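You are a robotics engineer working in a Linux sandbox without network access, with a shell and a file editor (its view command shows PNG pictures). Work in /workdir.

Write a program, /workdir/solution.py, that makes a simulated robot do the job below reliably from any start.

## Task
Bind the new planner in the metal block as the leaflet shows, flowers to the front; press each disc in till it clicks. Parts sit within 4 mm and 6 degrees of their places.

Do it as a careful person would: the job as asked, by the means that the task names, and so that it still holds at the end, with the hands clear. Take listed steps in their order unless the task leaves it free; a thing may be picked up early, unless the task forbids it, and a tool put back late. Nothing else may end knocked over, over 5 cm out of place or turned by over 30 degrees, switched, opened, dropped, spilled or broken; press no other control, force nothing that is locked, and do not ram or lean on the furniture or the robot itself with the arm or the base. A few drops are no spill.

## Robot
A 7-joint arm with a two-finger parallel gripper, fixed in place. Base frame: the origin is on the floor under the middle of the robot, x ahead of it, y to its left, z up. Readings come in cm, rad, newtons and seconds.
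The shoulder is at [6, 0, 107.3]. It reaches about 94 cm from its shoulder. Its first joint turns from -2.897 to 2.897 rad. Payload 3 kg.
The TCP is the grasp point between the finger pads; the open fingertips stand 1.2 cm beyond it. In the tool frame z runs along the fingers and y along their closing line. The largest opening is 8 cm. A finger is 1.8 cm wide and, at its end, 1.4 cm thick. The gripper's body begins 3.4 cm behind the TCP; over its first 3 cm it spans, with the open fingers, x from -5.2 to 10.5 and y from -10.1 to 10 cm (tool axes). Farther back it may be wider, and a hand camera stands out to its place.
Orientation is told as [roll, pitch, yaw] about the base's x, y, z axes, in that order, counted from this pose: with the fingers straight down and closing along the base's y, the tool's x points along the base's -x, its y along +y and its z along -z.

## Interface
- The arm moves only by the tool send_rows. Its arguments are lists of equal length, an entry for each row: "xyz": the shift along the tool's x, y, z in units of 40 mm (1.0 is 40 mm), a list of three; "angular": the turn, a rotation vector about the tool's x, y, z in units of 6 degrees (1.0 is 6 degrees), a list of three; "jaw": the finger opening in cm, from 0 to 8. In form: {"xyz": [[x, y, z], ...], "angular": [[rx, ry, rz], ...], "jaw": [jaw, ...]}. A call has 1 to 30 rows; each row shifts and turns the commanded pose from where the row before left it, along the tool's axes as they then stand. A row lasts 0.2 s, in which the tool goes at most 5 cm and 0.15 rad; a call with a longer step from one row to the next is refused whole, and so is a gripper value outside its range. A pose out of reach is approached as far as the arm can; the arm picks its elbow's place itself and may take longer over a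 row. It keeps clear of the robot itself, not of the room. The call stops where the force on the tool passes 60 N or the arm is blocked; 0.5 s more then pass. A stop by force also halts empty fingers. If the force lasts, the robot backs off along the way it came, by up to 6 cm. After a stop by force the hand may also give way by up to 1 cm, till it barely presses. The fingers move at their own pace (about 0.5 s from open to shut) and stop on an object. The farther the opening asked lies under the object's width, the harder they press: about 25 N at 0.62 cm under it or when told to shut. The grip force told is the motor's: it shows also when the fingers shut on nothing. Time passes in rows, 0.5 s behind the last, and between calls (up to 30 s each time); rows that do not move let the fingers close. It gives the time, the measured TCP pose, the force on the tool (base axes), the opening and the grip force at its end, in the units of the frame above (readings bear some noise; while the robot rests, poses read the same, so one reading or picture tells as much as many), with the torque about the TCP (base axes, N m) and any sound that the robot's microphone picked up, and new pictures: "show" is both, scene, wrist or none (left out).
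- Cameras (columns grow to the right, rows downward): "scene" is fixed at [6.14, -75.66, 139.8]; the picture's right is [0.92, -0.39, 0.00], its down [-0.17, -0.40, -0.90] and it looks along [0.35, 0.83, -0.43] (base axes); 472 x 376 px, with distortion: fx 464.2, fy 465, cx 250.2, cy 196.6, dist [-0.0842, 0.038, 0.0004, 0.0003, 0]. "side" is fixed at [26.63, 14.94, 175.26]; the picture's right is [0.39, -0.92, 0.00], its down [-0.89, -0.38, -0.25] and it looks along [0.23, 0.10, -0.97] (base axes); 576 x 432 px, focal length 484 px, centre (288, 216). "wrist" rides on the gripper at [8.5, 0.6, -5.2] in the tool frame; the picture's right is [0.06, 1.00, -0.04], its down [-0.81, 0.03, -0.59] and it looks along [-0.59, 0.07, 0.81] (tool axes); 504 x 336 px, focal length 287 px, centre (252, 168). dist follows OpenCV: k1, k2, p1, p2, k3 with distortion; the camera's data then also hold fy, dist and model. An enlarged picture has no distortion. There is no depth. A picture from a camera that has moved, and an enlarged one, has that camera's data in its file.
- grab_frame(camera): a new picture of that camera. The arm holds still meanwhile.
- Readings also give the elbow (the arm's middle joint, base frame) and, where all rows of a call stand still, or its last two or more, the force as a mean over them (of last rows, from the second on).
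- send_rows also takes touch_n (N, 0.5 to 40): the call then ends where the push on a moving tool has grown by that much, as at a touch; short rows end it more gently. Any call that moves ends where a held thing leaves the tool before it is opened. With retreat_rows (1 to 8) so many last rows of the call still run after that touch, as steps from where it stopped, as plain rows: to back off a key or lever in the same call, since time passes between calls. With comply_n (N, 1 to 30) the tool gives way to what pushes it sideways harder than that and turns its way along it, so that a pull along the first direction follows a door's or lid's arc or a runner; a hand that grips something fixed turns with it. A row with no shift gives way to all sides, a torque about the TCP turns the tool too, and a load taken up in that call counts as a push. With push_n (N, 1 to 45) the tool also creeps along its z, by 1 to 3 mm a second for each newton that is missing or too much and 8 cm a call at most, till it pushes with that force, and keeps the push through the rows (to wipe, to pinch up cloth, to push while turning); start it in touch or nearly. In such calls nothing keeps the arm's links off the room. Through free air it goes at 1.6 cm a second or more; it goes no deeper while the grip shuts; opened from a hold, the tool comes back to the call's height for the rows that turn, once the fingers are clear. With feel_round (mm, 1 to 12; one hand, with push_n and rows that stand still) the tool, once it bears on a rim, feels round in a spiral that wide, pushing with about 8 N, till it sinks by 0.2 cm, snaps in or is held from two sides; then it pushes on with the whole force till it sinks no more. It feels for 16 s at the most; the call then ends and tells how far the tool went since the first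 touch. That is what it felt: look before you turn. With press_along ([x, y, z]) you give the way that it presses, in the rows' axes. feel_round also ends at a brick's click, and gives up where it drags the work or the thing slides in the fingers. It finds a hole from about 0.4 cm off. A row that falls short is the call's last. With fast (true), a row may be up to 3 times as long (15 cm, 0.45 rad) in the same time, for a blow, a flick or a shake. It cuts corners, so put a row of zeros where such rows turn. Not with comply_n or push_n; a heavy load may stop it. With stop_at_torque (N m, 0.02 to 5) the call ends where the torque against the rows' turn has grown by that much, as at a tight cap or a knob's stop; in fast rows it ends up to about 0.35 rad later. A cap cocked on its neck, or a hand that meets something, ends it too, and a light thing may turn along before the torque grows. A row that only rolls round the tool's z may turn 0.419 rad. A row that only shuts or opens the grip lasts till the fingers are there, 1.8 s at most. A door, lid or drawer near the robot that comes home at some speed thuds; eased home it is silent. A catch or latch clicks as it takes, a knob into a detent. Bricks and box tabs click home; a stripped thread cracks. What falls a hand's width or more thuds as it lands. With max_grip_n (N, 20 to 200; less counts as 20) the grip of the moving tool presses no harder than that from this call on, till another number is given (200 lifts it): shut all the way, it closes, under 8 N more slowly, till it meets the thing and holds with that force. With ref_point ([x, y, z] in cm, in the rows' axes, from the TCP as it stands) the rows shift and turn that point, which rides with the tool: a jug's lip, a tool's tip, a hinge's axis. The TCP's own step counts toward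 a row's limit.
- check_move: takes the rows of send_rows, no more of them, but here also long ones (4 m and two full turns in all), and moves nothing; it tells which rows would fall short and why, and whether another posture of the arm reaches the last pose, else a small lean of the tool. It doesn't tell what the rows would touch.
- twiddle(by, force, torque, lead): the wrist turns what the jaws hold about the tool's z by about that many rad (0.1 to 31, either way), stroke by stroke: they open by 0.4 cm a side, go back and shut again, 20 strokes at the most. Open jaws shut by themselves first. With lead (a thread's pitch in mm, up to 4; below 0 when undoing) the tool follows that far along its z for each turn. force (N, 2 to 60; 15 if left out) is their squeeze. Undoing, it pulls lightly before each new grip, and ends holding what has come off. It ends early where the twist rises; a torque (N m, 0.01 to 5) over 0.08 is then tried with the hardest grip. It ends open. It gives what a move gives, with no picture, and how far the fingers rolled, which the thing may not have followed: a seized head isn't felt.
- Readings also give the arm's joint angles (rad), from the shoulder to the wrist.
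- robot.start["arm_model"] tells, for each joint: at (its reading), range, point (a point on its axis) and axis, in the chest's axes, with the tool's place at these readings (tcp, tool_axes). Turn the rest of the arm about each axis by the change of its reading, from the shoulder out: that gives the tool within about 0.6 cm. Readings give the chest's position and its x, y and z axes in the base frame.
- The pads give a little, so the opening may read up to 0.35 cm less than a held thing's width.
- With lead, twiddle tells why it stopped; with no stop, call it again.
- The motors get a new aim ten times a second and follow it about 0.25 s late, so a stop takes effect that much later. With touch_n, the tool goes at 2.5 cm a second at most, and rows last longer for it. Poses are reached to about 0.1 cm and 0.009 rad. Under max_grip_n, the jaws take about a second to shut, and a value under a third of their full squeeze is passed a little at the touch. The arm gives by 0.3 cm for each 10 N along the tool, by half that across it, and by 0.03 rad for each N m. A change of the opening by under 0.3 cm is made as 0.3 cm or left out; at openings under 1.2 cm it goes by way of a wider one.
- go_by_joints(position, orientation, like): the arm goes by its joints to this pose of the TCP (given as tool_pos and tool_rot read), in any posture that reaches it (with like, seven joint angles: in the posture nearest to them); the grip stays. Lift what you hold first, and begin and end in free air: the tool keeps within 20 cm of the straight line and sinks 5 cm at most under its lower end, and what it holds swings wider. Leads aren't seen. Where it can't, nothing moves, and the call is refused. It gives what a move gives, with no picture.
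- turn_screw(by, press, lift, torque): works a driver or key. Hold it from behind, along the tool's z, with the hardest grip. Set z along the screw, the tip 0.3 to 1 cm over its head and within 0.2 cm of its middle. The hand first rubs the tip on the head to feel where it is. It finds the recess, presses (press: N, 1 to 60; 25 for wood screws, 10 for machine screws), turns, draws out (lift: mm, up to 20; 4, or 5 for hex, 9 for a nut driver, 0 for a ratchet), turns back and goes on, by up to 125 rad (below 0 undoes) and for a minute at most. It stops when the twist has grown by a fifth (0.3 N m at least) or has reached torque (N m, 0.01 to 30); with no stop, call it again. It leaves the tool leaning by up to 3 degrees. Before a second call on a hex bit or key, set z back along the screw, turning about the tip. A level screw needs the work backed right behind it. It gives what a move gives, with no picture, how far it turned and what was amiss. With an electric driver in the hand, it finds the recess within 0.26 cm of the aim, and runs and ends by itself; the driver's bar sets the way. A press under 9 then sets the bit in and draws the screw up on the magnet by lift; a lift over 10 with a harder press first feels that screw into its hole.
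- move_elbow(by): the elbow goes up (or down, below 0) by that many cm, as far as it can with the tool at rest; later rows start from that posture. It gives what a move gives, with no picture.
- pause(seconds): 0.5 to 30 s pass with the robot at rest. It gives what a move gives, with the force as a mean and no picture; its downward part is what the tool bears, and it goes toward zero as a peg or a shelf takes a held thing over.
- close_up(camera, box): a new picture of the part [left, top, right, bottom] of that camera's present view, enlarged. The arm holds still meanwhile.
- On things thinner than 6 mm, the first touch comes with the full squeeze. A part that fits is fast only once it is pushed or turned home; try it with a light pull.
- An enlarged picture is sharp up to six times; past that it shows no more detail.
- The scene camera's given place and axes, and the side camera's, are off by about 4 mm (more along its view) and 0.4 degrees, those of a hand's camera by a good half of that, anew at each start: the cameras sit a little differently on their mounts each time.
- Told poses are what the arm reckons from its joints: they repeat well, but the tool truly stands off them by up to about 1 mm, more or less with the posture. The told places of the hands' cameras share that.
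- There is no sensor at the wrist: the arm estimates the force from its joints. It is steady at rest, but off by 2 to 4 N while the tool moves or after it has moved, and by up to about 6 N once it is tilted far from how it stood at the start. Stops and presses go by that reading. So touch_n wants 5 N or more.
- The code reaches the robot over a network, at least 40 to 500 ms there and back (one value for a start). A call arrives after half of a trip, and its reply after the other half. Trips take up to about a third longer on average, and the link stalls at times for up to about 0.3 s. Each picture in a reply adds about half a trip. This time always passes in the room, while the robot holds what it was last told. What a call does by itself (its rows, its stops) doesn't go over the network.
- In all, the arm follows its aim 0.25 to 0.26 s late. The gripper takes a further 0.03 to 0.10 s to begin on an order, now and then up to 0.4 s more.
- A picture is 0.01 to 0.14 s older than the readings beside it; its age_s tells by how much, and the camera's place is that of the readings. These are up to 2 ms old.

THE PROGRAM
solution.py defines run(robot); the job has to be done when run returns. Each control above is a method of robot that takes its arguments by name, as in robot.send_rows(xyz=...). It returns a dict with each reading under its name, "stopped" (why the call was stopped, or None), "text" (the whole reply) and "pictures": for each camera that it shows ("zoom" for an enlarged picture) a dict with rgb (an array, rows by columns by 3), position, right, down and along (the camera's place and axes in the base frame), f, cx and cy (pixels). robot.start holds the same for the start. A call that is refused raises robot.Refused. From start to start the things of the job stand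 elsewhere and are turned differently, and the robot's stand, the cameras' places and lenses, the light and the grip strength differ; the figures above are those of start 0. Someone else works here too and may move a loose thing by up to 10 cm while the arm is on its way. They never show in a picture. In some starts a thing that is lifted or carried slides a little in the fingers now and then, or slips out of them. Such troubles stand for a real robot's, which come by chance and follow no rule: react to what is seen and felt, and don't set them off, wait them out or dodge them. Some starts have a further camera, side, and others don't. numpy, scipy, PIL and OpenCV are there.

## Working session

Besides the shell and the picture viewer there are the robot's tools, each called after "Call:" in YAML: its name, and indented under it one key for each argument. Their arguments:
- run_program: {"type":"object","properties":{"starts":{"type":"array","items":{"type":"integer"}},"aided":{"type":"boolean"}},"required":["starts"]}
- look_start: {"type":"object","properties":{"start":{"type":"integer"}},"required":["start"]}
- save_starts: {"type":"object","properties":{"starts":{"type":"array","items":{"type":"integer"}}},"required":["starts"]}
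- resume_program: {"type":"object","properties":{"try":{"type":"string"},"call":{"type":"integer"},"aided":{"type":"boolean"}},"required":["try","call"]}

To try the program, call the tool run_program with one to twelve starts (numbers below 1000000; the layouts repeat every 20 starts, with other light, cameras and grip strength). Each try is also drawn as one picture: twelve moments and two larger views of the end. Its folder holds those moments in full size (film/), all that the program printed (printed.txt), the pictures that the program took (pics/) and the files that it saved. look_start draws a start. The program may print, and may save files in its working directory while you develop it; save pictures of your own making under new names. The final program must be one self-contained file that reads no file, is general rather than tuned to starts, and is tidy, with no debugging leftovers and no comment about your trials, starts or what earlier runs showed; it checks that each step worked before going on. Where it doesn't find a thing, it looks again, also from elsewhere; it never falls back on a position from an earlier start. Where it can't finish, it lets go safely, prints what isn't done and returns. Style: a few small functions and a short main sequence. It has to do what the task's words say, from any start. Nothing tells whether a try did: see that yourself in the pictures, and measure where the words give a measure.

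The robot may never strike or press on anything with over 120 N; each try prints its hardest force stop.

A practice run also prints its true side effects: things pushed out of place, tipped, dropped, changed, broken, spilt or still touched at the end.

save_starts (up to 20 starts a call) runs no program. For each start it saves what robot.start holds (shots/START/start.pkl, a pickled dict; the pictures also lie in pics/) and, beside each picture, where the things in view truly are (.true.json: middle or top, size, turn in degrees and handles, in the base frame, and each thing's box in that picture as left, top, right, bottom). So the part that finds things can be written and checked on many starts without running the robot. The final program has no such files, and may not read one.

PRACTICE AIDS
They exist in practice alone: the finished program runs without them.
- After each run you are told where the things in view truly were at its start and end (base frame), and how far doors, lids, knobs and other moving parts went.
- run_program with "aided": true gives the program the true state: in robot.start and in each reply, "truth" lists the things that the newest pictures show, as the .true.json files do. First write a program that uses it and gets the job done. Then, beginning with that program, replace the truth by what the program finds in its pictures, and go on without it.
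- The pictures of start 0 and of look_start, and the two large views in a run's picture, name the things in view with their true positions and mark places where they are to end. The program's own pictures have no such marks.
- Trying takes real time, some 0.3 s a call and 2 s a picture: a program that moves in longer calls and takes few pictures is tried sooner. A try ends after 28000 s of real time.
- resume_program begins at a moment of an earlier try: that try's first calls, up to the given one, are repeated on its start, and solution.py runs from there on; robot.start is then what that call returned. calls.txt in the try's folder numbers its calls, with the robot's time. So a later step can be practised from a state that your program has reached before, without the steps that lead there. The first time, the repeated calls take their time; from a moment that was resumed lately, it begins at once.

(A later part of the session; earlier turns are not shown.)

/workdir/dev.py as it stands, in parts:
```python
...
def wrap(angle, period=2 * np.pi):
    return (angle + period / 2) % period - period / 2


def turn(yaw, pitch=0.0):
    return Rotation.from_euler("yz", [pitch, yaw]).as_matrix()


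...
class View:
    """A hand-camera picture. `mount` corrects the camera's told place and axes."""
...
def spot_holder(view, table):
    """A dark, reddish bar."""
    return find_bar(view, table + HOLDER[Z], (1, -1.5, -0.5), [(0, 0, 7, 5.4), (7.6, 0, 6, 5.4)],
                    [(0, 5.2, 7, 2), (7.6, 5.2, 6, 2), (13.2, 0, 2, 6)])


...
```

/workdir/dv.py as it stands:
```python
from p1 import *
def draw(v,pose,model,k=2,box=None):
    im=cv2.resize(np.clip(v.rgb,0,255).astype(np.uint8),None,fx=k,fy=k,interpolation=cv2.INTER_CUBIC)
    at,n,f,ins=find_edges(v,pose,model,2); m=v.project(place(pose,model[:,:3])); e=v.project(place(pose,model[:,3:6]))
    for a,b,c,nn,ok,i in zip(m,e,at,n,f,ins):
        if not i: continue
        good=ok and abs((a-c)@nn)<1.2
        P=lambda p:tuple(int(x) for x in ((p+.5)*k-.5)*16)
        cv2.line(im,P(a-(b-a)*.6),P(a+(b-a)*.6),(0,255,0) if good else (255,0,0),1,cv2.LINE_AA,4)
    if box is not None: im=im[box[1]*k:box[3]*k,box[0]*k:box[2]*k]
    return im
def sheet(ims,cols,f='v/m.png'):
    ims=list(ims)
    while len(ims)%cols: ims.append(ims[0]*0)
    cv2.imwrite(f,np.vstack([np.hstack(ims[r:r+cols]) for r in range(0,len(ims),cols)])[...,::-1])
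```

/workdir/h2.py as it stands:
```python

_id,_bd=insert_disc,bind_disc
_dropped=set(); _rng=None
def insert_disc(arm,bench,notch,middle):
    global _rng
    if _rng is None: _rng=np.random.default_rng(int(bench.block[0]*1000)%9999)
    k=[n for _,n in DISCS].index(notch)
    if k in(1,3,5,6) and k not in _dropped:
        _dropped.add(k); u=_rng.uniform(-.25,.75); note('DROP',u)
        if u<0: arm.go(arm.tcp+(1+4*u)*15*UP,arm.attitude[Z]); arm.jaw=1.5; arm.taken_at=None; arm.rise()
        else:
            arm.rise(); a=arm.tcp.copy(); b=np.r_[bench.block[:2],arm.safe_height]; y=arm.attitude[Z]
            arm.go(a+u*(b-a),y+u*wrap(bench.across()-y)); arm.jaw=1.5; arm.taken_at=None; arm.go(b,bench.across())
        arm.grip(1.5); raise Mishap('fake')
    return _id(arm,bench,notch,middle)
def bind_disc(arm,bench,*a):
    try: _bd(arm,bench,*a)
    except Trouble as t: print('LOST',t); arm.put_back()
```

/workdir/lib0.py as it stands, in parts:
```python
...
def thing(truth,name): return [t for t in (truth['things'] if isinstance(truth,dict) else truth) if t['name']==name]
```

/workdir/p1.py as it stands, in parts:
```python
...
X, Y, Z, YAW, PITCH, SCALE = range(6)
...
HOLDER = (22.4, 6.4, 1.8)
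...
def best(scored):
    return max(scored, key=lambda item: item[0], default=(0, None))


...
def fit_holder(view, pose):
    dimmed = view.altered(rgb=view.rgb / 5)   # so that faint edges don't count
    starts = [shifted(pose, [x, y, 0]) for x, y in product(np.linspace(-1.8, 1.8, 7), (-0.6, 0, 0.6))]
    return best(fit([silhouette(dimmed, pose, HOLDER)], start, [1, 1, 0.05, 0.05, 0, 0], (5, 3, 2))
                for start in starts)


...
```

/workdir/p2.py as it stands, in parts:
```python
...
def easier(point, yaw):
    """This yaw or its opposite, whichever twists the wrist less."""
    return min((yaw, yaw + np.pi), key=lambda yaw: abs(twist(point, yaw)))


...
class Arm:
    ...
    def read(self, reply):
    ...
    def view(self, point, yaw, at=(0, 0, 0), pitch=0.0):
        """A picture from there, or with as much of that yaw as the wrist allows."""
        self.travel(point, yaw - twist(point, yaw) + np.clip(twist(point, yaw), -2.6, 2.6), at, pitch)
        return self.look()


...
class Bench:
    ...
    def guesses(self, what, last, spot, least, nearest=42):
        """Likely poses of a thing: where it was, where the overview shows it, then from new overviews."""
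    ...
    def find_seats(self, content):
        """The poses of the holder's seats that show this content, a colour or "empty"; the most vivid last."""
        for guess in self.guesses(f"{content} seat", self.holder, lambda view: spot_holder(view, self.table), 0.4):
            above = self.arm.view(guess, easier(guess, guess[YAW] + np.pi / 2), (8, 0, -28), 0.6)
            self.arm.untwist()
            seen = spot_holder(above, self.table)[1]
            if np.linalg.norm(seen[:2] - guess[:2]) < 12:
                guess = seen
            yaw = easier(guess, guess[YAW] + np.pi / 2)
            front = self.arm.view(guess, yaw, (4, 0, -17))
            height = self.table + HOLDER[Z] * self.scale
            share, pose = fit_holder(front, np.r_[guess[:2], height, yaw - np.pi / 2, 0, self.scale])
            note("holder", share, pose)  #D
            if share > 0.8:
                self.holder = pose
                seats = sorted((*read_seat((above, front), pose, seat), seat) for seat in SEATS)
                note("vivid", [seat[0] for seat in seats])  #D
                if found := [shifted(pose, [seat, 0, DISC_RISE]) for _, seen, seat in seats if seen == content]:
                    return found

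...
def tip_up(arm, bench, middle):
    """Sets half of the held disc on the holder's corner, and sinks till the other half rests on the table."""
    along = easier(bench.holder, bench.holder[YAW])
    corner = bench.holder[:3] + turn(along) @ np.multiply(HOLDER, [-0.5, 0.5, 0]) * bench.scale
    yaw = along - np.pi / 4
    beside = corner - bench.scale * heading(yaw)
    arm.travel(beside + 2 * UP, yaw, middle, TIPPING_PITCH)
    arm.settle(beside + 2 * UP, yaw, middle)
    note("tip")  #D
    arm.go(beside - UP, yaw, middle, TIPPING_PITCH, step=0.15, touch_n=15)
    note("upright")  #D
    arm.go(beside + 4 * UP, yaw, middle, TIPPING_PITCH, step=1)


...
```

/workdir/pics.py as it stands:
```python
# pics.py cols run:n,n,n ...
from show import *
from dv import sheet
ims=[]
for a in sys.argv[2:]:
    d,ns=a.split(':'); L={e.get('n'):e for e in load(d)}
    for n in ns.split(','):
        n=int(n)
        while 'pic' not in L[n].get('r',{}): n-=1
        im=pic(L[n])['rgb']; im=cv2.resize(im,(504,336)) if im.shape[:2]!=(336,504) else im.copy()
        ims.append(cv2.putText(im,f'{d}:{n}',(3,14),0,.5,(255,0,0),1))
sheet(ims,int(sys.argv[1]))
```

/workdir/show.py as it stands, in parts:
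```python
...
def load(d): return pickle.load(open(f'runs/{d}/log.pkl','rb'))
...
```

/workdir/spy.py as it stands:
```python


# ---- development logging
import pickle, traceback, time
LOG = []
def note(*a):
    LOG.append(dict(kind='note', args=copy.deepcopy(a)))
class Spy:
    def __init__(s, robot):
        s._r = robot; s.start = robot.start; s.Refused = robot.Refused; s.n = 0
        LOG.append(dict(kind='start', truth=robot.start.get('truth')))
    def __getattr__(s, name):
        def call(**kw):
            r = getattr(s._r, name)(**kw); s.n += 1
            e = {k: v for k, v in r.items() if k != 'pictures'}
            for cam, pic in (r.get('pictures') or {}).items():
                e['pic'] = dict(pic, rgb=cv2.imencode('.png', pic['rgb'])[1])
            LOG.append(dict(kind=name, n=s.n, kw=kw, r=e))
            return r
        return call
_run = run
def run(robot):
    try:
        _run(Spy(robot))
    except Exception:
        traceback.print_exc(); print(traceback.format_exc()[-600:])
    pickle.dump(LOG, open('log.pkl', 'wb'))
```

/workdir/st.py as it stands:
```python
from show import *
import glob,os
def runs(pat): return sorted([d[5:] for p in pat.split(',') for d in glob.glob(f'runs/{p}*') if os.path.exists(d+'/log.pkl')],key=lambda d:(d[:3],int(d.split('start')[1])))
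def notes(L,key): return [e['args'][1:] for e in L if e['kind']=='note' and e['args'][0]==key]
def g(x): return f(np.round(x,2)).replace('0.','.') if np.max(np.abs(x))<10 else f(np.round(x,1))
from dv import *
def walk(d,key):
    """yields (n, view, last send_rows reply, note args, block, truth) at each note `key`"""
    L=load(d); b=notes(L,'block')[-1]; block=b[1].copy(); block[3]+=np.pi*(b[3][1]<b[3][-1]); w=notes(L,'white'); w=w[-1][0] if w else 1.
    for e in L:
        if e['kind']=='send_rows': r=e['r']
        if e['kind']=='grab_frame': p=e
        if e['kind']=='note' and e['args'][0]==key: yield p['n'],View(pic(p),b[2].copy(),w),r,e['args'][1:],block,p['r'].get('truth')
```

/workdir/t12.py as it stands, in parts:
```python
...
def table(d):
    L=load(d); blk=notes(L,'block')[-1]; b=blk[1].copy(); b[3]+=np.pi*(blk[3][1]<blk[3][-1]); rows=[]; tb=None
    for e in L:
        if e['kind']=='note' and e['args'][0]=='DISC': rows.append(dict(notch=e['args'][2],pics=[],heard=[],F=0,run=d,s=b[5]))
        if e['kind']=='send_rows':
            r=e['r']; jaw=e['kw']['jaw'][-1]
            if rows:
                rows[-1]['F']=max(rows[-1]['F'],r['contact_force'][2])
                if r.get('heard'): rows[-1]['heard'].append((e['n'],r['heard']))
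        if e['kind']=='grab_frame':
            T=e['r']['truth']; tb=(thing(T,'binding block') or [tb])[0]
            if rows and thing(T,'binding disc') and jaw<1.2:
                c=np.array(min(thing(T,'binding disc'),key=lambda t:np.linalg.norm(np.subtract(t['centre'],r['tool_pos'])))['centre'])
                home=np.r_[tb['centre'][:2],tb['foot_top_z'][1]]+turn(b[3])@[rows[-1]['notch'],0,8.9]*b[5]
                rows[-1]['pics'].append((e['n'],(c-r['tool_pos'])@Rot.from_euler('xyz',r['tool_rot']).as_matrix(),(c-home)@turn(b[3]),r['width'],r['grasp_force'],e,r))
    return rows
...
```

```bash
cd /workdir; python3 t26.py 041_start265 full | sed -n 1,75p | cut -c1-130 | sed -E 's/([ [-])0\./\1./g'
```

```text
041_start265 
  @394 share1. err[-.01 -.02 -.25]
    396 [52.63, 42.65, 102.15] F[ .  . -2.] w5.6 [-11. 13.9 -14.6]
    397 [47.65, 37.91, 102.06] F[ . -2. -1.] w5.6 [13.2 6.5 -14.4]
    398 [47.7, 37.9, 92.94] F[ 1.  . -1.] w5.6 [13.1 6.6 -5.4]
    399 [47.71, 37.93, 78.28] F[-1. -.  1.] w5.6 [. .04 -5.08]
    400 [47.66, 37.86, 75.11] F[-1. -1.  .] w5.6 [. -.05 -1.91] stop@401
    401 [47.76, 37.91, 74.29] F[-.  .  2.] w5.6 [.02 .06 -1.09]
    402 [47.66, 37.86, 74.28] F[ 1. -. -.] w4.44 [.06 .03 -.98] rim0[-.06 -.03 .03]
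    403 [47.64, 37.83, 77.29] F[-. -1. -2.] w4.44 [-. .05 -1.09]
    404 [47.69, 37.8, 102.18] F[ 1.  . -.] w4.44 [-. -.01 -.98]
    405 [58.99, 14.54, 101.89] F[ .  . -1.] w4.44 [.05 -.03 -1.09]
    406 [59.12, 14.34, 77.86] F[ 2. -. -1.] w4.44 [.03 -. -1.02]
    407 [58.88, 14.5, 77.88] F[ 1. -2. -2.] w4.44 [-.02 -.03 -1.06]
    408 [58.98, 14.53, 77.83] F[ 1. -1. -1.] w4.44 [.02 -.04 -.99] stop@409
    409 [59.0, 14.48, 75.33] F[1. . 3.] w4.44 [-. .07 -1.] upright
    410 [58.88, 14.41, 79.83] F[ 2.  1. -2.] w4.44 [.06 .04 -.98]
    411 [58.82, 14.4, 102.12] F[-.  . -2.] w4.44 [.01 .02 -1.02]
    412 [55.94, 32.14, 102.7] F[ 1. -2. -2.] w4.44 [-. .04 -.97]
    414 [48.97, 21.43, 102.07] F[ 1.  . -1.] w4.44 [-.06 .05 -.97]
    415 [48.92, 21.48, 91.92] F[-1. -.  .] w4.44 [. .03 -1.02]
    417 [48.92, 21.44, 102.11] F[ 1.  1. -.] w4.44 [.05 .05 -1.01]
    418 [51.26, 24.23, 102.02] F[-.  1. -.] w4.44 [-.05 . -1.02]
    419 [51.26, 24.14, 82.88] F[-.  .  .] w4.44 [-. .03 -.94]
    420 [51.25, 24.09, 78.61] F[ . -1.  .] w4.44 [-.01 -.02 -.98] seat0 disc @421[-.1 . -1.] stop@421
    421 [51.27, 24.08, 77.5] F[-1. -.  1.] w4.44 [.02 -.02 -.98]
    422 [51.1, 24.16, 78.67] F[-. -. -1.] w4.44 [.06 -.02 -.98]
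    423 [51.14, 24.17, 78.56] F[ . -1. -.] w4.44 [.04 .01 -1.07] seat0.12 disc @424[. .1 -1.]
    424 [51.18, 24.17, 77.28] F[-.  1.  2.] w4.44 [-.02 -.02 -1.05]
    425 [51.15, 24.16, 77.21] F[-1.  1.  2.] w5.63 [-.29 -.13 -1.51]
    426 [51.2, 24.05, 102.12] F[ 2. -1.  .] w5.63 [.6 -.2 -26.3]
    427 [55.73, 32.31, 102.49] F[ 1. -1. -2.] w8.0 [7.5 .2 -27.2]
    429 [48.84, 21.48, 102.17] F[1. . .] w8.0 [3.6 .1 -26.4]
    430 [48.81, 21.55, 91.91] F[1. . 1.] w8.0 [3.6 .1 -16.1]
    432 [48.86, 21.6, 102.14] F[ 2.  2. -2.] w8.0 [3.5 .1 -26.3]
    433 [53.96, 22.24, 102.08] F[ . -.  1.] w8.0 [.7 -.2 -26.3]
    434 [54.03, 22.26, 89.96] F[ 1. -. -1.] w8.0 [.8 -. -14.2]
  @500 share1. err[-.01 .05 -.18]
    502 [42.09, 40.45, 101.99] F[ 1. -. -2.] w5.6 [-.8 8.6 -14.4]
    503 [37.71, 35.52, 102.1] F[-. -1.  .] w5.6 [8.8 1.2 -14.5]
    504 [37.7, 35.41, 93.03] F[ .  1. -1.] w5.6 [9. 1.06 -5.4]
    505 [37.71, 35.42, 78.3] F[. . 1.] w5.6 [-.02 .01 -5.1]
    506 [37.65, 35.46, 75.21] F[1. . 1.] w5.6 [-.07 .01 -2.01] stop@507
    507 [37.67, 35.48, 74.28] F[ 1. -.  1.] w5.6 [-.08 .03 -1.08]
    508 [37.64, 35.39, 74.27] F[. . 1.] w4.44 [-.11 .01 -.97] rim0[.12 -.01 .02]
    509 [37.7, 35.41, 77.27] F[-1. -1. -1.] w4.44 [-.01 .01 -.97]
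    510 [37.66, 35.45, 102.14] F[ 1.  2. -2.] w4.44 [-.06 -. -1.04]
    511 [58.48, 14.51, 102.17] F[ .  1. -3.] w4.44 [-.01 -.02 -.97]
    512 [58.51, 14.49, 77.86] F[ 1. -. -2.] w4.44 [-.01 -.02 -1.04] disc @513[-.2 -.1 2.] stop@513
    513 [58.58, 14.45, 75.96] F[ 1. -1.  1.] w4.44 [-.1 .06 -.96] upright
    514 [58.49, 14.33, 79.87] F[ 2.  1. -1.] w4.44 [-.07 .07 -.97]
    515 [58.44, 14.44, 102.02] F[-.  . -2.] w4.44 [-.02 .05 -1.02]
    516 [55.98, 32.04, 102.73] F[ 1. -1.  .] w4.44 [-.01 .06 -1.01]
    518 [48.78, 21.14, 102.1] F[ .  . -.] w4.44 [-.03 -.04 -1.]
    519 [48.79, 21.09, 91.93] F[-1.  1. -.] w4.44 [-.07 -.05 -1.03]
    521 [48.8, 21.05, 102.12] F[ 2. -. -2.] w4.44 [-.04 -.03 -1.02]
    522 [50.99, 24.13, 102.07] F[-1. -. -.] w4.44 [-.02 .02 -.97]
    523 [51.04, 24.09, 82.93] F[-. -. -2.] w4.44 [-.02 -.02 -.99]
    524 [51.0, 24.06, 78.54] F[. 1. 2.] w4.44 [-.09 .01 -.96] seat0 stop@525
    525 [51.0, 24.06, 77.78] F[-.  2.  1.] w4.44 [-.07 -.07 -1.02]
    526 [50.81, 24.19, 78.55] F[. 1. .] w4.44 [-.1 .05 -.96]
    527 [50.94, 24.19, 78.53] F[-.  1. -.] w4.44 [-.02 -.02 -.99]
    528 [50.95, 24.1, 78.67] F[ .  2. -1.] w4.44 [-.04 -. -1.02] seat0.12 stop@529
    529 [50.86, 24.11, 77.78] F[-1.  .  1.] w4.44 [-.05 .01 -1.03]
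    530 [51.12, 24.04, 78.58] F[ . -. -1.] w4.44 [-.03 . -.92] seat-.12 stop@531
    531 [51.15, 24.06, 77.8] F[-1.  2.  1.] w4.44 [-.09 .04 -1.03]
    532 [50.73, 24.25, 78.52] F[-2. -. -1.] w4.44 [-.05 .02 -.96] seat0.24 stop@533
    533 [50.82, 24.25, 77.76] F[-1.  2.  1.] w4.44 [-.08 .02 -.99]
    534 [51.23, 23.93, 78.57] F[-1.  1. -1.] w4.44 [-.07 .01 -1.] seat-.24 stop@535
    535 [51.16, 23.97, 77.77] F[-1.  1.  1.] w4.44 [-.07 .06 -1.01]
    536 [50.7, 24.34, 78.54] F[-1.  2. -1.] w4.44 [-.08 -. -.96]
    537 [50.71, 24.27, 78.63] F[-2.  2. -1.] w4.44 [-.03 -.05 -.98] seat0.36 stop@538
    538 [50.66, 24.26, 77.77] F[-.  .  1.] w4.44 [-.06 .04 -1.01]
    539 [51.3, 23.9, 78.51] F[ 1.  2. -2.] w4.44 [-.04 -.04 -.95] seat-.36 stop@540
    540 [51.29, 23.94, 77.75] F[-1.  1.  1.] w4.44 [-.09 -.01 -.97]
```

```bash
cd /workdir && cat > t27.py <<'E'
# tip_up: disc inclination (from foot/top z) before/after, TCP height over table, grasp force
from t12 import *
for d in runs(sys.argv[1]):
    L=load(d); B=notes(L,'block'); S=[e for e in L if e['kind']=='send_rows']
    if not B: continue
    s=B[-1][1][5]; table=B[-1][1][2]-5*s; n=0
    by={e['n']:e['r'] for e in S}
    def inc(r):
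        t=min(thing(r['truth'],'binding disc'),key=lambda t:np.linalg.norm(np.subtract(t['centre'],r['tool_pos'])))
        a,b=t['foot_top_z']; return f"z{r['tool_pos'][2]-table:.2f} foot{a-table:.1f} h{b-a:.1f} g{r['grasp_force']:.0f}"
    for e in L:
        if e['kind']=='send_rows': n=e['n']
        if e['kind']=='note' and e['args'][0]=='upright': print(d,n,f's{s:.2f}',inc(by[n-1]),'|',inc(by[n]),bool(by[n]['stopped']),'|',inc(by[n+1]),end='')
        if e['kind']=='note' and e['args'][:2]==('reseat',0): print(' ||',inc(by[n]))
E
python3 t27.py 041
```

```text
041_start263 401 s0.98 z4.67 foot2.3 h2.7 g17 | z2.61 foot-0.2 h3.6 g16 True | z6.64 foot3.9 h3.5 g16 || z5.29 foot1.5 h6.0 g17
041_start263 502 s0.98 z4.59 foot2.5 h2.3 g19 | z2.79 foot0.8 h2.2 g20 True | z6.69 foot4.7 h2.2 g20 || z5.30 foot2.1 h5.2 g20
041_start263 617 s0.98 z4.60 foot2.7 h2.2 g20 | z2.62 foot1.1 h1.6 g20 True | z6.61 foot5.1 h1.6 g20 || z5.18 foot1.7 h4.9 g19
041_start263 720 s0.98 z4.70 foot2.7 h2.3 g17 | z2.83 foot1.4 h1.3 g17 True | z6.78 foot5.4 h1.2 g17 || z5.34 foot2.1 h4.9 g17
041_start263 912 s0.98 z4.61 foot2.4 h2.7 g17 | z2.36 foot-0.2 h3.6 g18 True | z6.63 foot4.0 h3.6 g17 || z5.38 foot1.6 h6.0 g17
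041_start265 409 s1.04 z4.73 foot2.4 h2.8 g19 | z2.23 foot-0.5 h3.7 g18 True | z6.73 foot4.0 h3.7 g18 || z5.51 foot1.6 h6.2 g18
041_start265 513 s1.04 z4.76 foot2.4 h2.8 g17 | z2.86 foot1.5 h0.9 g18 True | z6.77 foot5.5 h0.8 g17 || z5.44 foot1.8 h5.6 g17
041_start265 611 s1.04 z4.77 foot2.4 h2.8 g20 | z2.90 foot1.7 h0.6 g19 True | z6.72 foot5.5 h0.7 g19 || z5.54 foot2.0 h5.5 g20
041_start265 716 s1.04 z4.76 foot2.4 h2.8 g17 | z2.86 foot1.8 h0.5 g17 True | z6.81 foot5.7 h0.5 g17 || z5.51 foot1.9 h5.5 g18
041_start265 910 s1.04 z4.78 foot2.7 h2.3 g17 | z2.22 foot-0.2 h3.1 g17 False | z6.32 foot3.9 h3.1 g18 || z5.52 foot2.2 h4.9 g17
041_start268 402 s0.98 z4.66 foot2.7 h2.2 g17 | z2.10 foot-0.2 h2.9 g17 False | z6.18 foot4.0 h2.7 g16 || z5.32 foot2.3 h4.5 g17
041_start268 654 s0.98 z4.53 foot2.6 h2.2 g16 | z2.26 foot0.4 h2.1 g18 False | z6.05 foot4.2 h2.1 g17 || z5.26 foot2.0 h4.9 g17
041_start269 435 s1.01 z4.69 foot2.3 h2.7 g17 | z2.19 foot-0.6 h3.7 g19 False | z6.28 foot3.5 h3.7 g19 || z5.41 foot1.5 h6.2 g19
```

```bash
cd /workdir && cat > t28.py <<'E'
# holder estimate against truth
from t12 import *
for d in runs(sys.argv[1]):
    L=load(d); o=''; 
    for e in L:
        if e['kind']=='grab_frame': T=e['r']['truth']; n=e['n']
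        if e['kind']=='note' and e['args'][0]=='holder':
            _,sh,p=e['args']; t=thing(T,'disc rack')
            if t:
                t=t[0]; er=((p[:3]-t['centre'])@turn(p[3]))[:2]; ey=wrap(np.degrees(p[3])-t['yaw'],180)
                if sh<=.8 or np.abs(er).max()>.22 or abs(ey)>1: o+=f" @{n}:{g(sh)}{g(er)}{ey:.1f}"
            else: o+=f' @{n}:{g(sh)}none'
    print(d,o)
E
python3 t28.py 041
```

```text
041_start263 
041_start265  @956:.52[-.04 .44]-2.1 @962:.62[5.5 .06]0.5 @986:.23[4.18 -.33]8.3
041_start266 
041_start267  @497:.65[4.33 .1]-0.1 @503:.38[.05 -.28]-4.3 @527:.69[2.03 .1]-0.1 @551:.71[2.02 .09]-0.0 @575:.65[4.33 .11]-0.1
041_start268 
041_start269  @382:1.[.23 .01]-0.2
```

```bash
cd /workdir; python3 pics.py 2 041_start265:956,962 041_start267:497,503
```

```text
(no output)
```

View /workdir/v/m.png

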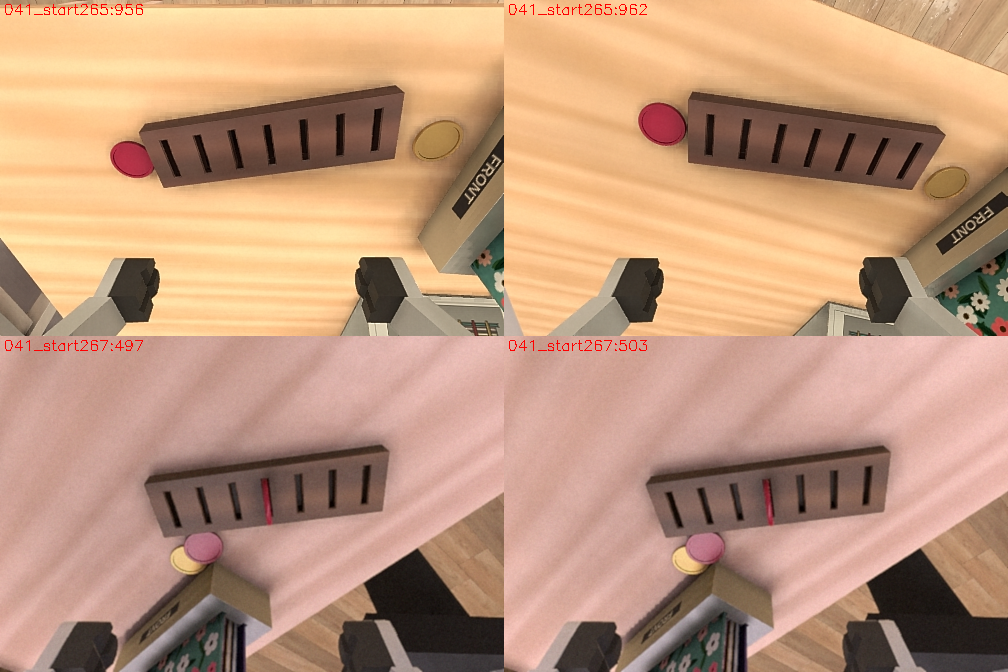

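```bash
cd /workdir && cat dv.py | head -20; cat build.sh; cat > t29.py <<'E'
# holder search offline: spot error and fit error for given spans
from t12 import *
import dv,time
from multiprocessing import Pool
def job(d):
    L=load(d); b=notes(L,'block')[-1]; s=b[1][5]; table=b[1][2]-5*s; w=notes(L,'white')[-1][0]; P=[]; out=[]
    for e in L:
        if e['kind']=='grab_frame': P.append(e)
        if e['kind']=='note' and e['args'][0]=='holder':
            t=thing(P[-1]['r']['truth'],'disc rack')
            if not t: continue
            t=t[0]; above=View(pic(P[-2]),b[2].copy(),w); seen=spot_holder(above,table)[1]
            er=((seen[:3]-t['centre'])@turn(seen[3]))[:2]
            out.append((d,P[-1]['n'],*er,wrap(np.degrees(seen[3])-t['yaw'],180),e['args'][1]))
    return out
if __name__=='__main__':
    cv2.setNumThreads(1)
    with Pool(8) as p: R=sum(p.map(job,runs(sys.argv[1])),[])
    E=np.abs([r[2:5] for r in R]); print(len(R),np.percentile(E,[50,90,99,100],axis=0))
    for r in R:
        if abs(r[2])>1.8 or abs(r[3])>.9 or abs(r[4])>4: print(r[:2],g(np.array(r[2:])))
E
nproc; time python3 t29.py 041,036
```

```text
from p1 import *
def draw(v,pose,model,k=2,box=None):
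    im=cv2.resize(np.clip(v.rgb,0,255).astype(np.uint8),None,fx=k,fy=k,interpolation=cv2.INTER_CUBIC)
    at,n,f,ins=find_edges(v,pose,model,2); m=v.project(place(pose,model[:,:3])); e=v.project(place(pose,model[:,3:6]))
    for a,b,c,nn,ok,i in zip(m,e,at,n,f,ins):
        if not i: continue
        good=ok and abs((a-c)@nn)<1.2
        P=lambda p:tuple(int(x) for x in ((p+.5)*k-.5)*16)
        cv2.line(im,P(a-(b-a)*.6),P(a+(b-a)*.6),(0,255,0) if good else (255,0,0),1,cv2.LINE_AA,4)
    if box is not None: im=im[box[1]*k:box[3]*k,box[0]*k:box[2]*k]
    return im
def sheet(ims,cols,f='v/m.png'):
    ims=list(ims)
    while len(ims)%cols: ims.append(ims[0]*0)
    cv2.imwrite(f,np.vstack([np.hstack(ims[r:r+cols]) for r in range(0,len(ims),cols)])[...,::-1])
#!/bin/sh
# build.sh dev|final
if [ "$1" = final ]; then cat p1.py p2.py | grep -v '#D$' > solution.py; else cat p1.py p2.py spy.py > solution.py; fi
cat p1.py p2.py spy.py > dev.py
python3 -c "import solution"
2
255 [[ 0.382  0.453  1.   ]
 [ 0.893  0.711  3.   ]
 [ 2.406  0.885  9.   ]
 [ 4.989  0.953 10.   ]]
('036_start255', 325) [-.75 -.94 . .94]
('036_start259', 280) [.1 -.95 -2. 1.]
('041_start263', 532) [.93 .6 5. 1.]
('041_start263', 579) [.85 .56 5. 1.]
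('041_start265', 956) [-1.19 -.18 -8. .52]
('041_start265', 962) [-4.8 0.4 10. 0.6]
('041_start265', 986) [-5. 0.6 10. 0.2]
('041_start267', 497) [2.39 .18 -9. .65]
('041_start267', 503) [2.2 . -9. .38]
('041_start267', 527) [2.33 -.09 -9. .69]
('041_start267', 551) [2.33 -.02 -9. .71]
('041_start267', 575) [2.42 .25 -9. .65]
('041_start268', 565) [-2.08 .67 2. .96]
('041_start268', 603) [-1.77 .76 5. .98]
('041_start268', 609) [-1.89 .54 5. .98]
('041_start268', 634) [-1.85 .51 5. .96]
real	1m11.:00s
user	1m43.032s
sys	0m25.987s
```

```bash
cd /workdir && cat edlib.py; python3 - <<'E'
s=open('p2.py').read()
a='''            if np.linalg.norm(seen[:2] - guess[:2]) < 12:
                guess = seen
            yaw = easier(guess, guess[YAW] + np.pi / 2)
            front = self.arm.view(guess, yaw, (4, 0, -17))
            height = self.table + HOLDER[Z] * self.scale
            share, pose = fit_holder(front, np.r_[guess[:2], height, yaw - np.pi / 2, 0, self.scale])
'''
b='''            starts = [np.r_[pose[:2], height, easier(pose, pose[YAW] + np.pi / 2) - np.pi / 2, 0, self.scale]
                      for pose in (seen, guess) if np.linalg.norm(pose[:2] - guess[:2]) < 12]
            front = self.arm.view(starts[0], starts[0][YAW] + np.pi / 2, (4, 0, -17))
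            share, pose = best(fit_holder(front, start) for start in starts)
'''
assert a in s; s=s.replace(a,b)
a='''        for guess in self.guesses(f"{content} seat"'''
s=s.replace(a,'''        height = self.table + HOLDER[Z] * self.scale
'''+a)
a='TIPPING_PITCH, step=0.15, touch_n=15)'; assert a in s; s=s.replace(a,'TIPPING_PITCH, step=0.15, touch_n=30)')
open('p2.py','w').write(s)
E
cat p1.py p2.py spy.py h2.py > solution.py; python3 -c "import solution"
```

```text
def rep(s,a,b):
    assert s.count(a)==1,(s.count(a),a); return s.replace(a,b)
def between(s,a,b,new):
    i=s.index(a); j=s.index(b,i) if b else len(s); return s[:i]+new+s[j:]
```

Call:
run_program:
  starts: [263,265,270,271,272,274]
  aided: true

```text
start 263: the program ran to its end; ended at 1857 s after 1055 calls; force stops 0; side effects: none; picture: runs/042_start263/film.png
truly, at the start (base frame, cm): binding block middle [30.0, 75.0, 76.0], turned 173.0 degrees; front cover middle [-0.9, 67.6, 80.2], turned 0.0 degrees; pink section middle [-0.9, 71.6, 79.9], turned 0.0 degrees; yellow section middle [-0.9, 75.5, 79.9], turned 0.0 degrees; blue section middle [-1.0, 59.9, 79.9], turned 180.0 degrees; back cover middle [-1.0, 63.7, 80.2], turned 0.0 degrees; binding disc middle [35.4, 52.8, 76.2], turned 176.0 degrees; binding disc middle [41.4, 52.4, 76.2], turned 176.0 degrees; binding disc middle [38.4, 52.6, 76.2], turned 176.0 degrees; binding disc middle [50.4, 51.8, 76.2], turned 176.0 degrees; binding disc middle [47.4, 52.0, 76.2], turned -2.0 degrees; binding disc middle [44.4, 52.2, 76.2], turned -4.0 degrees; binding disc middle [53.4, 51.6, 76.2], turned -4.0 degrees
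truly, at the end (base frame, cm): binding block middle [30.0, 75.0, 76.0], turned 173.0 degrees; front cover middle [30.2, 76.5, 80.2], turned 173.0 degrees; pink section middle [30.1, 75.8, 80.6], turned -7.0 degrees; yellow section middle [30.1, 75.0, 80.6], turned -7.0 degrees; blue section middle [30.0, 74.2, 80.6], turned 173.0 degrees; back cover middle [29.9, 73.4, 80.2], turned -7.0 degrees; binding disc middle [27.6, 75.3, 87.1], turned 173.0 degrees; binding disc middle [46.3, 52.1, 75.6], turned -20.0 degrees; binding disc middle [22.7, 75.9, 87.1], turned 173.0 degrees; binding disc middle [50.9, 52.3, 76.2], turned -174.0 degrees; binding disc middle [32.5, 74.7, 87.1], turned -7.0 degrees; binding disc middle [35.0, 74.4, 87.1], turned -7.0 degrees; binding disc middle [37.4, 74.0, 87.1], turned -7.0 degrees; leaflet middle [33.4, 99.9, 87.8], turned 5.0 degrees; disc rack middle [44.7, 51.8, 74.5], turned 6.0 degrees; page rack middle [-0.9, 67.4, 75.3], turned 0.0 degrees
A gold disc: fake.
A gold disc: it did not enter the holder.
A gold disc: it did not enter the holder.
A gold disc: fake.
A red disc: fake.
A red disc: the fingers missed it.
A red disc: the fingers missed it.
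A red disc: the fingers missed it.
LOST a red disc is not in its notch
A red disc: the fingers missed it.
A red disc: the fingers missed it.
A red disc: the fingers missed it.
A red disc: the fingers missed it.
LOST a red disc is not in its notch

start 265: the program ran to its end; ended at 1779 s after 979 calls; force stops 0; side effects: none; picture: runs/042_start265/film.png
truly, at the start (base frame, cm): binding block middle [33.1, 43.6, 75.6], turned 44.0 degrees; front cover middle [6.4, 63.6, 80.1], turned -60.0 degrees; pink section middle [17.2, 69.9, 79.8], turned 120.0 degrees; yellow section middle [2.7, 61.4, 79.8], turned 120.0 degrees; blue section middle [13.6, 67.8, 79.8], turned 120.0 degrees; back cover middle [10.1, 65.7, 80.1], turned -60.0 degrees; binding disc middle [42.8, 29.8, 75.8], turned -34.0 degrees; binding disc middle [53.6, 22.6, 75.8], turned -34.0 degrees; binding disc middle [45.5, 28.0, 75.8], turned -34.0 degrees; binding disc middle [56.3, 20.8, 75.8], turned -34.0 degrees; binding disc middle [48.2, 26.2, 75.8], turned -34.0 degrees; binding disc middle [59.0, 19.0, 75.8], turned -34.0 degrees; binding disc middle [50.9, 24.4, 75.8], turned -34.0 degrees; disc rack middle [50.8, 24.3, 74.0], turned -34.0 degrees
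truly, at the end (base frame, cm): binding block middle [33.1, 43.6, 75.6], turned 44.0 degrees; front cover middle [34.3, 42.4, 80.1], turned 44.0 degrees; pink section middle [33.7, 43.1, 80.5], turned 44.0 degrees; yellow section middle [33.1, 43.6, 80.5], turned 44.0 degrees; blue section middle [32.5, 44.3, 80.5], turned 44.0 degrees; back cover middle [31.9, 44.9, 80.1], turned -136.0 degrees; binding disc middle [35.0, 45.5, 87.6], turned 45.0 degrees; binding disc middle [29.3, 39.9, 87.6], turned 44.0 degrees; binding disc middle [31.2, 41.8, 87.6], turned 44.0 degrees; binding disc middle [33.1, 43.6, 87.6], turned 45.0 degrees; binding disc middle [37.3, 34.4, 73.2], turned 51.0 degrees; binding disc middle [46.5, 27.7, 75.1], turned 8.0 degrees; binding disc middle [27.4, 38.0, 87.6], turned 45.0 degrees; page rack middle [9.5, 65.5, 74.8], turned -60.0 degrees; leaflet middle [46.4, 78.0, 87.3], turned -44.0 degrees
A gold disc: fake.
A gold disc: it did not enter the holder.
A gold disc: it did not enter the holder.
A gold disc: it did not enter the holder.
A gold disc: it did not enter the holder.
LOST a gold disc is not in its notch
A red disc: fake.
A red disc: fake.
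A red disc: the fingers missed it.
A red disc: the fingers missed it.
A red disc: the fingers missed it.
LOST a red disc is not in its notch

start 270: the program ran to its end; ended at 2680 s after 1371 calls; force stops 0; side effects: bind disc3 was dropped, not set down; picture: runs/042_start270/film.png
truly, at the start (base frame, cm): binding block middle [50.9, 48.6, 77.0], turned 7.0 degrees; front cover middle [36.7, 69.0, 81.5], turned -59.0 degrees; pink section middle [44.0, 73.3, 81.1], turned 121.0 degrees; yellow section middle [40.4, 71.1, 81.1], turned -59.0 degrees; blue section middle [29.6, 64.8, 81.1], turned -59.0 degrees; back cover middle [33.2, 66.9, 81.5], turned -59.0 degrees; binding disc middle [69.2, 45.4, 77.2], turned -69.0 degrees; binding disc middle [73.8, 33.3, 77.2], turned -69.0 degrees; binding disc middle [70.3, 42.4, 77.2], turned -69.0 degrees; binding disc middle [75.0, 30.3, 77.2], turned -69.0 degrees; binding disc middle [71.5, 39.3, 77.2], turned -69.0 degrees; binding disc middle [76.1, 27.2, 77.2], turned -70.0 degrees; binding disc middle [72.6, 36.3, 77.2], turned -69.0 degrees; disc rack middle [72.8, 36.4, 75.3], turned -69.0 degrees
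truly, at the end (base frame, cm): binding block middle [50.9, 48.6, 77.0], turned 7.0 degrees; front cover middle [51.1, 47.1, 81.5], turned 7.0 degrees; pink section middle [51.0, 47.8, 81.9], turned 7.0 degrees; yellow section middle [50.9, 48.6, 81.9], turned -173.0 degrees; blue section middle [50.8, 49.5, 81.9], turned -173.0 degrees; back cover middle [50.6, 50.3, 81.5], turned -173.0 degrees; binding disc middle [53.5, 48.9, 88.9], turned 7.0 degrees; binding disc middle [45.6, 47.9, 88.9], turned 7.0 degrees; binding disc middle [48.2, 48.2, 88.9], turned 7.0 degrees; binding disc middle [61.3, 40.7, 76.7], turned -20.0 degrees; binding disc middle [57.6, 30.6, 74.6], turned -108.0 degrees; binding disc middle [50.9, 48.6, 88.9], turned 7.0 degrees; binding disc middle [43.0, 47.6, 88.9], turned 7.0 degrees; page rack middle [36.7, 69.0, 76.2], turned -62.0 degrees; leaflet middle [72.4, 72.9, 86.9], turned -56.0 degrees; disc rack middle [72.3, 37.1, 75.3], turned -59.0 degrees
A gold disc: fake.
A gold disc: fake.
A gold disc: it did not enter the holder.
A gold disc: it did not enter the holder.
A gold disc: it did not enter the holder.
LOST a gold disc is not in its notch
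A red disc: fake.
A red disc: it did not enter the holder.
A red disc: it did not enter the holder.
A red disc: fake.
A red disc: it did not enter the holder.
LOST a red disc is not in its notch

start 271: the program ran to its end; ended at 1453 s after 969 calls; force stops 0; side effects: bind disc1 on the floor; picture: runs/042_start271/film.png
truly, at the start (base frame, cm): binding block middle [51.2, 44.6, 76.9], turned -42.0 degrees; front cover middle [25.7, 60.4, 81.2], turned -63.0 degrees; pink section middle [33.0, 64.2, 80.9], turned 117.0 degrees; yellow section middle [18.5, 56.8, 80.9], turned 117.0 degrees; blue section middle [29.4, 62.3, 80.9], turned 117.0 degrees; back cover middle [22.1, 58.6, 81.2], turned -63.0 degrees; binding disc middle [46.5, 23.2, 77.1], turned -44.0 degrees; binding disc middle [55.6, 14.5, 77.1], turned -44.0 degrees; binding disc middle [48.8, 21.1, 77.1], turned -44.0 degrees; binding disc middle [53.4, 16.7, 77.1], turned -44.0 degrees; binding disc middle [51.1, 18.9, 77.1], turned -44.0 degrees; binding disc middle [60.2, 10.1, 77.1], turned -44.0 degrees; binding disc middle [57.9, 12.3, 77.1], turned -45.0 degrees; page rack middle [25.8, 60.5, 76.0], turned -63.0 degrees
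truly, at the end (base frame, cm): binding block middle [51.2, 44.6, 76.9], turned -42.0 degrees; front cover middle [50.2, 43.5, 81.2], turned -42.0 degrees; pink section middle [50.6, 44.0, 81.6], turned 138.0 degrees; yellow section middle [51.2, 44.7, 81.6], turned 138.0 degrees; blue section middle [51.8, 45.3, 81.6], turned 138.0 degrees; back cover middle [52.3, 45.9, 81.2], turned -42.0 degrees; binding disc middle [53.1, 42.9, 88.5], turned -42.0 degrees; binding disc middle [-98.2, -142.7, 0.5], turned -52.0 degrees; binding disc middle [49.3, 46.4, 88.5], turned -42.0 degrees; binding disc middle [47.4, 48.1, 88.5], turned -42.0 degrees; binding disc middle [45.4, 49.8, 88.5], turned -42.0 degrees; binding disc middle [51.2, 44.7, 88.5], turned -42.0 degrees; binding disc middle [57.0, 39.5, 88.5], turned 138.0 degrees; leaflet middle [77.6, 56.1, 87.4], turned -37.0 degrees; disc rack middle [52.9, 17.6, 75.2], turned -37.0 degrees; page rack middle [24.9, 60.1, 76.0], turned -62.0 degrees
A gold disc: fake.
A gold disc: it did not enter the holder.
A gold disc: it did not enter the holder.
A gold disc: fake.
A red disc: fake.
A red disc: fake.
LOST the missing disc was not found

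start 272: the program ran to its end; ended at 1037 s after 638 calls; force stops 0; side effects: bind disc4 was dropped, not set down; picture: runs/042_start272/film.png
truly, at the start (base frame, cm): binding block middle [38.3, 55.2, 77.0], turned 53.0 degrees; front cover middle [16.4, 72.4, 81.1], turned -50.0 degrees; pink section middle [19.4, 74.9, 80.8], turned -50.0 degrees; yellow section middle [10.6, 67.5, 80.8], turned 130.0 degrees; blue section middle [22.3, 77.4, 80.8], turned -50.0 degrees; back cover middle [13.4, 69.9, 81.1], turned -50.0 degrees; binding disc middle [57.0, 46.0, 77.2], turned 114.0 degrees; binding disc middle [60.5, 37.8, 77.2], turned 111.0 degrees; binding disc middle [58.1, 43.3, 77.2], turned 114.0 degrees; binding disc middle [61.7, 35.1, 77.2], turned -66.0 degrees; binding disc middle [64.1, 29.6, 77.2], turned -66.0 degrees; binding disc middle [59.3, 40.5, 77.2], turned -66.0 degrees; binding disc middle [62.9, 32.4, 77.2], turned -66.0 degrees; disc rack middle [60.5, 37.8, 75.4], turned -66.0 degrees
truly, at the end (base frame, cm): binding block middle [38.3, 55.2, 77.0], turned 53.0 degrees; front cover middle [39.6, 54.2, 81.1], turned 53.0 degrees; pink section middle [38.9, 54.7, 81.4], turned -127.0 degrees; yellow section middle [38.3, 55.2, 81.4], turned 53.0 degrees; blue section middle [37.6, 55.6, 81.4], turned -127.0 degrees; back cover middle [37.0, 56.1, 81.1], turned -127.0 degrees; binding disc middle [36.8, 53.3, 87.9], turned -127.0 degrees; binding disc middle [35.3, 51.3, 87.9], turned -127.0 degrees; binding disc middle [39.7, 57.1, 87.9], turned -127.0 degrees; binding disc middle [38.3, 55.2, 87.9], turned 53.0 degrees; binding disc middle [56.1, 37.5, 75.8], turned 23.0 degrees; binding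 disc middle [41.2, 59.1, 87.9], turned -127.0 degrees; binding disc middle [33.9, 49.4, 87.9], turned 53.0 degrees; page rack middle [16.4, 72.4, 76.2], turned -50.0 degrees; leaflet middle [65.3, 67.8, 87.4], turned -33.0 degrees
A gold disc: fake.
A gold disc: fake.
LOST a fallen disc lies out of the hand's reach
A red disc: fake.
A red disc: fake.

start 274: the program ran to its end; ended at 844 s after 605 calls; force stops 0; side effects: bind disc4 was dropped, not set down; picture: runs/042_start274/film.png
truly, at the start (base frame, cm): binding block middle [32.3, 48.6, 76.2], turned -137.0 degrees; front cover middle [16.7, 69.1, 80.5], turned -62.0 degrees; pink section middle [23.8, 72.8, 80.1], turned 118.0 degrees; yellow section middle [9.8, 65.5, 80.1], turned 118.0 degrees; blue section middle [20.3, 71.0, 80.1], turned 118.0 degrees; back cover middle [13.2, 67.2, 80.5], turned -62.0 degrees; binding disc middle [44.5, 42.3, 76.4], turned 158.0 degrees; binding disc middle [55.8, 37.9, 76.4], turned -19.0 degrees; binding disc middle [47.3, 41.2, 76.4], turned 158.0 degrees; binding disc middle [58.7, 36.7, 76.4], turned 158.0 degrees; binding disc middle [50.2, 40.1, 76.4], turned 158.0 degrees; binding disc middle [61.5, 35.6, 76.4], turned 158.0 degrees; binding disc middle [53.0, 39.0, 76.4], turned 158.0 degrees; disc rack middle [53.0, 39.0, 74.7], turned -22.0 degrees
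truly, at the end (base frame, cm): binding block middle [32.3, 48.6, 76.2], turned -137.0 degrees; front cover middle [31.3, 49.7, 80.5], turned -137.0 degrees; pink section middle [31.8, 49.2, 80.8], turned 43.0 degrees; yellow section middle [32.4, 48.6, 80.8], turned 43.0 degrees; blue section middle [32.9, 48.0, 80.8], turned 43.0 degrees; back cover middle [33.4, 47.4, 80.5], turned -137.0 degrees; binding disc middle [34.2, 50.3, 87.5], turned -137.0 degrees; binding disc middle [36.0, 52.0, 87.5], turned 43.0 degrees; binding disc middle [30.5, 46.9, 87.5], turned -137.0 degrees; binding disc middle [43.5, 42.1, 75.8], turned -79.0 degrees; binding disc middle [37.4, 44.0, 74.0], turned 83.0 degrees; binding disc middle [61.6, 35.7, 76.4], turned 158.0 degrees; binding disc middle [37.9, 53.7, 87.5], turned -137.0 degrees; page rack middle [16.6, 69.0, 75.4], turned -62.0 degrees; leaflet middle [57.0, 74.7, 87.9], turned -44.0 degrees; disc rack middle [53.0, 39.0, 74.7], turned -21.0 degrees
A gold disc: fake.
LOST a fallen disc lies out of the hand's reach
A red disc: fake.
A red disc: the fingers missed it.
A red disc: the fingers missed it.
A red disc: the fingers missed it.
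LOST a red disc is not in its notch
A red disc: the fingers missed it.
A red disc: the fingers missed it.
A red disc: the fingers missed it.
A red disc: the fingers missed it.
LOST a red disc is not in its notch
```

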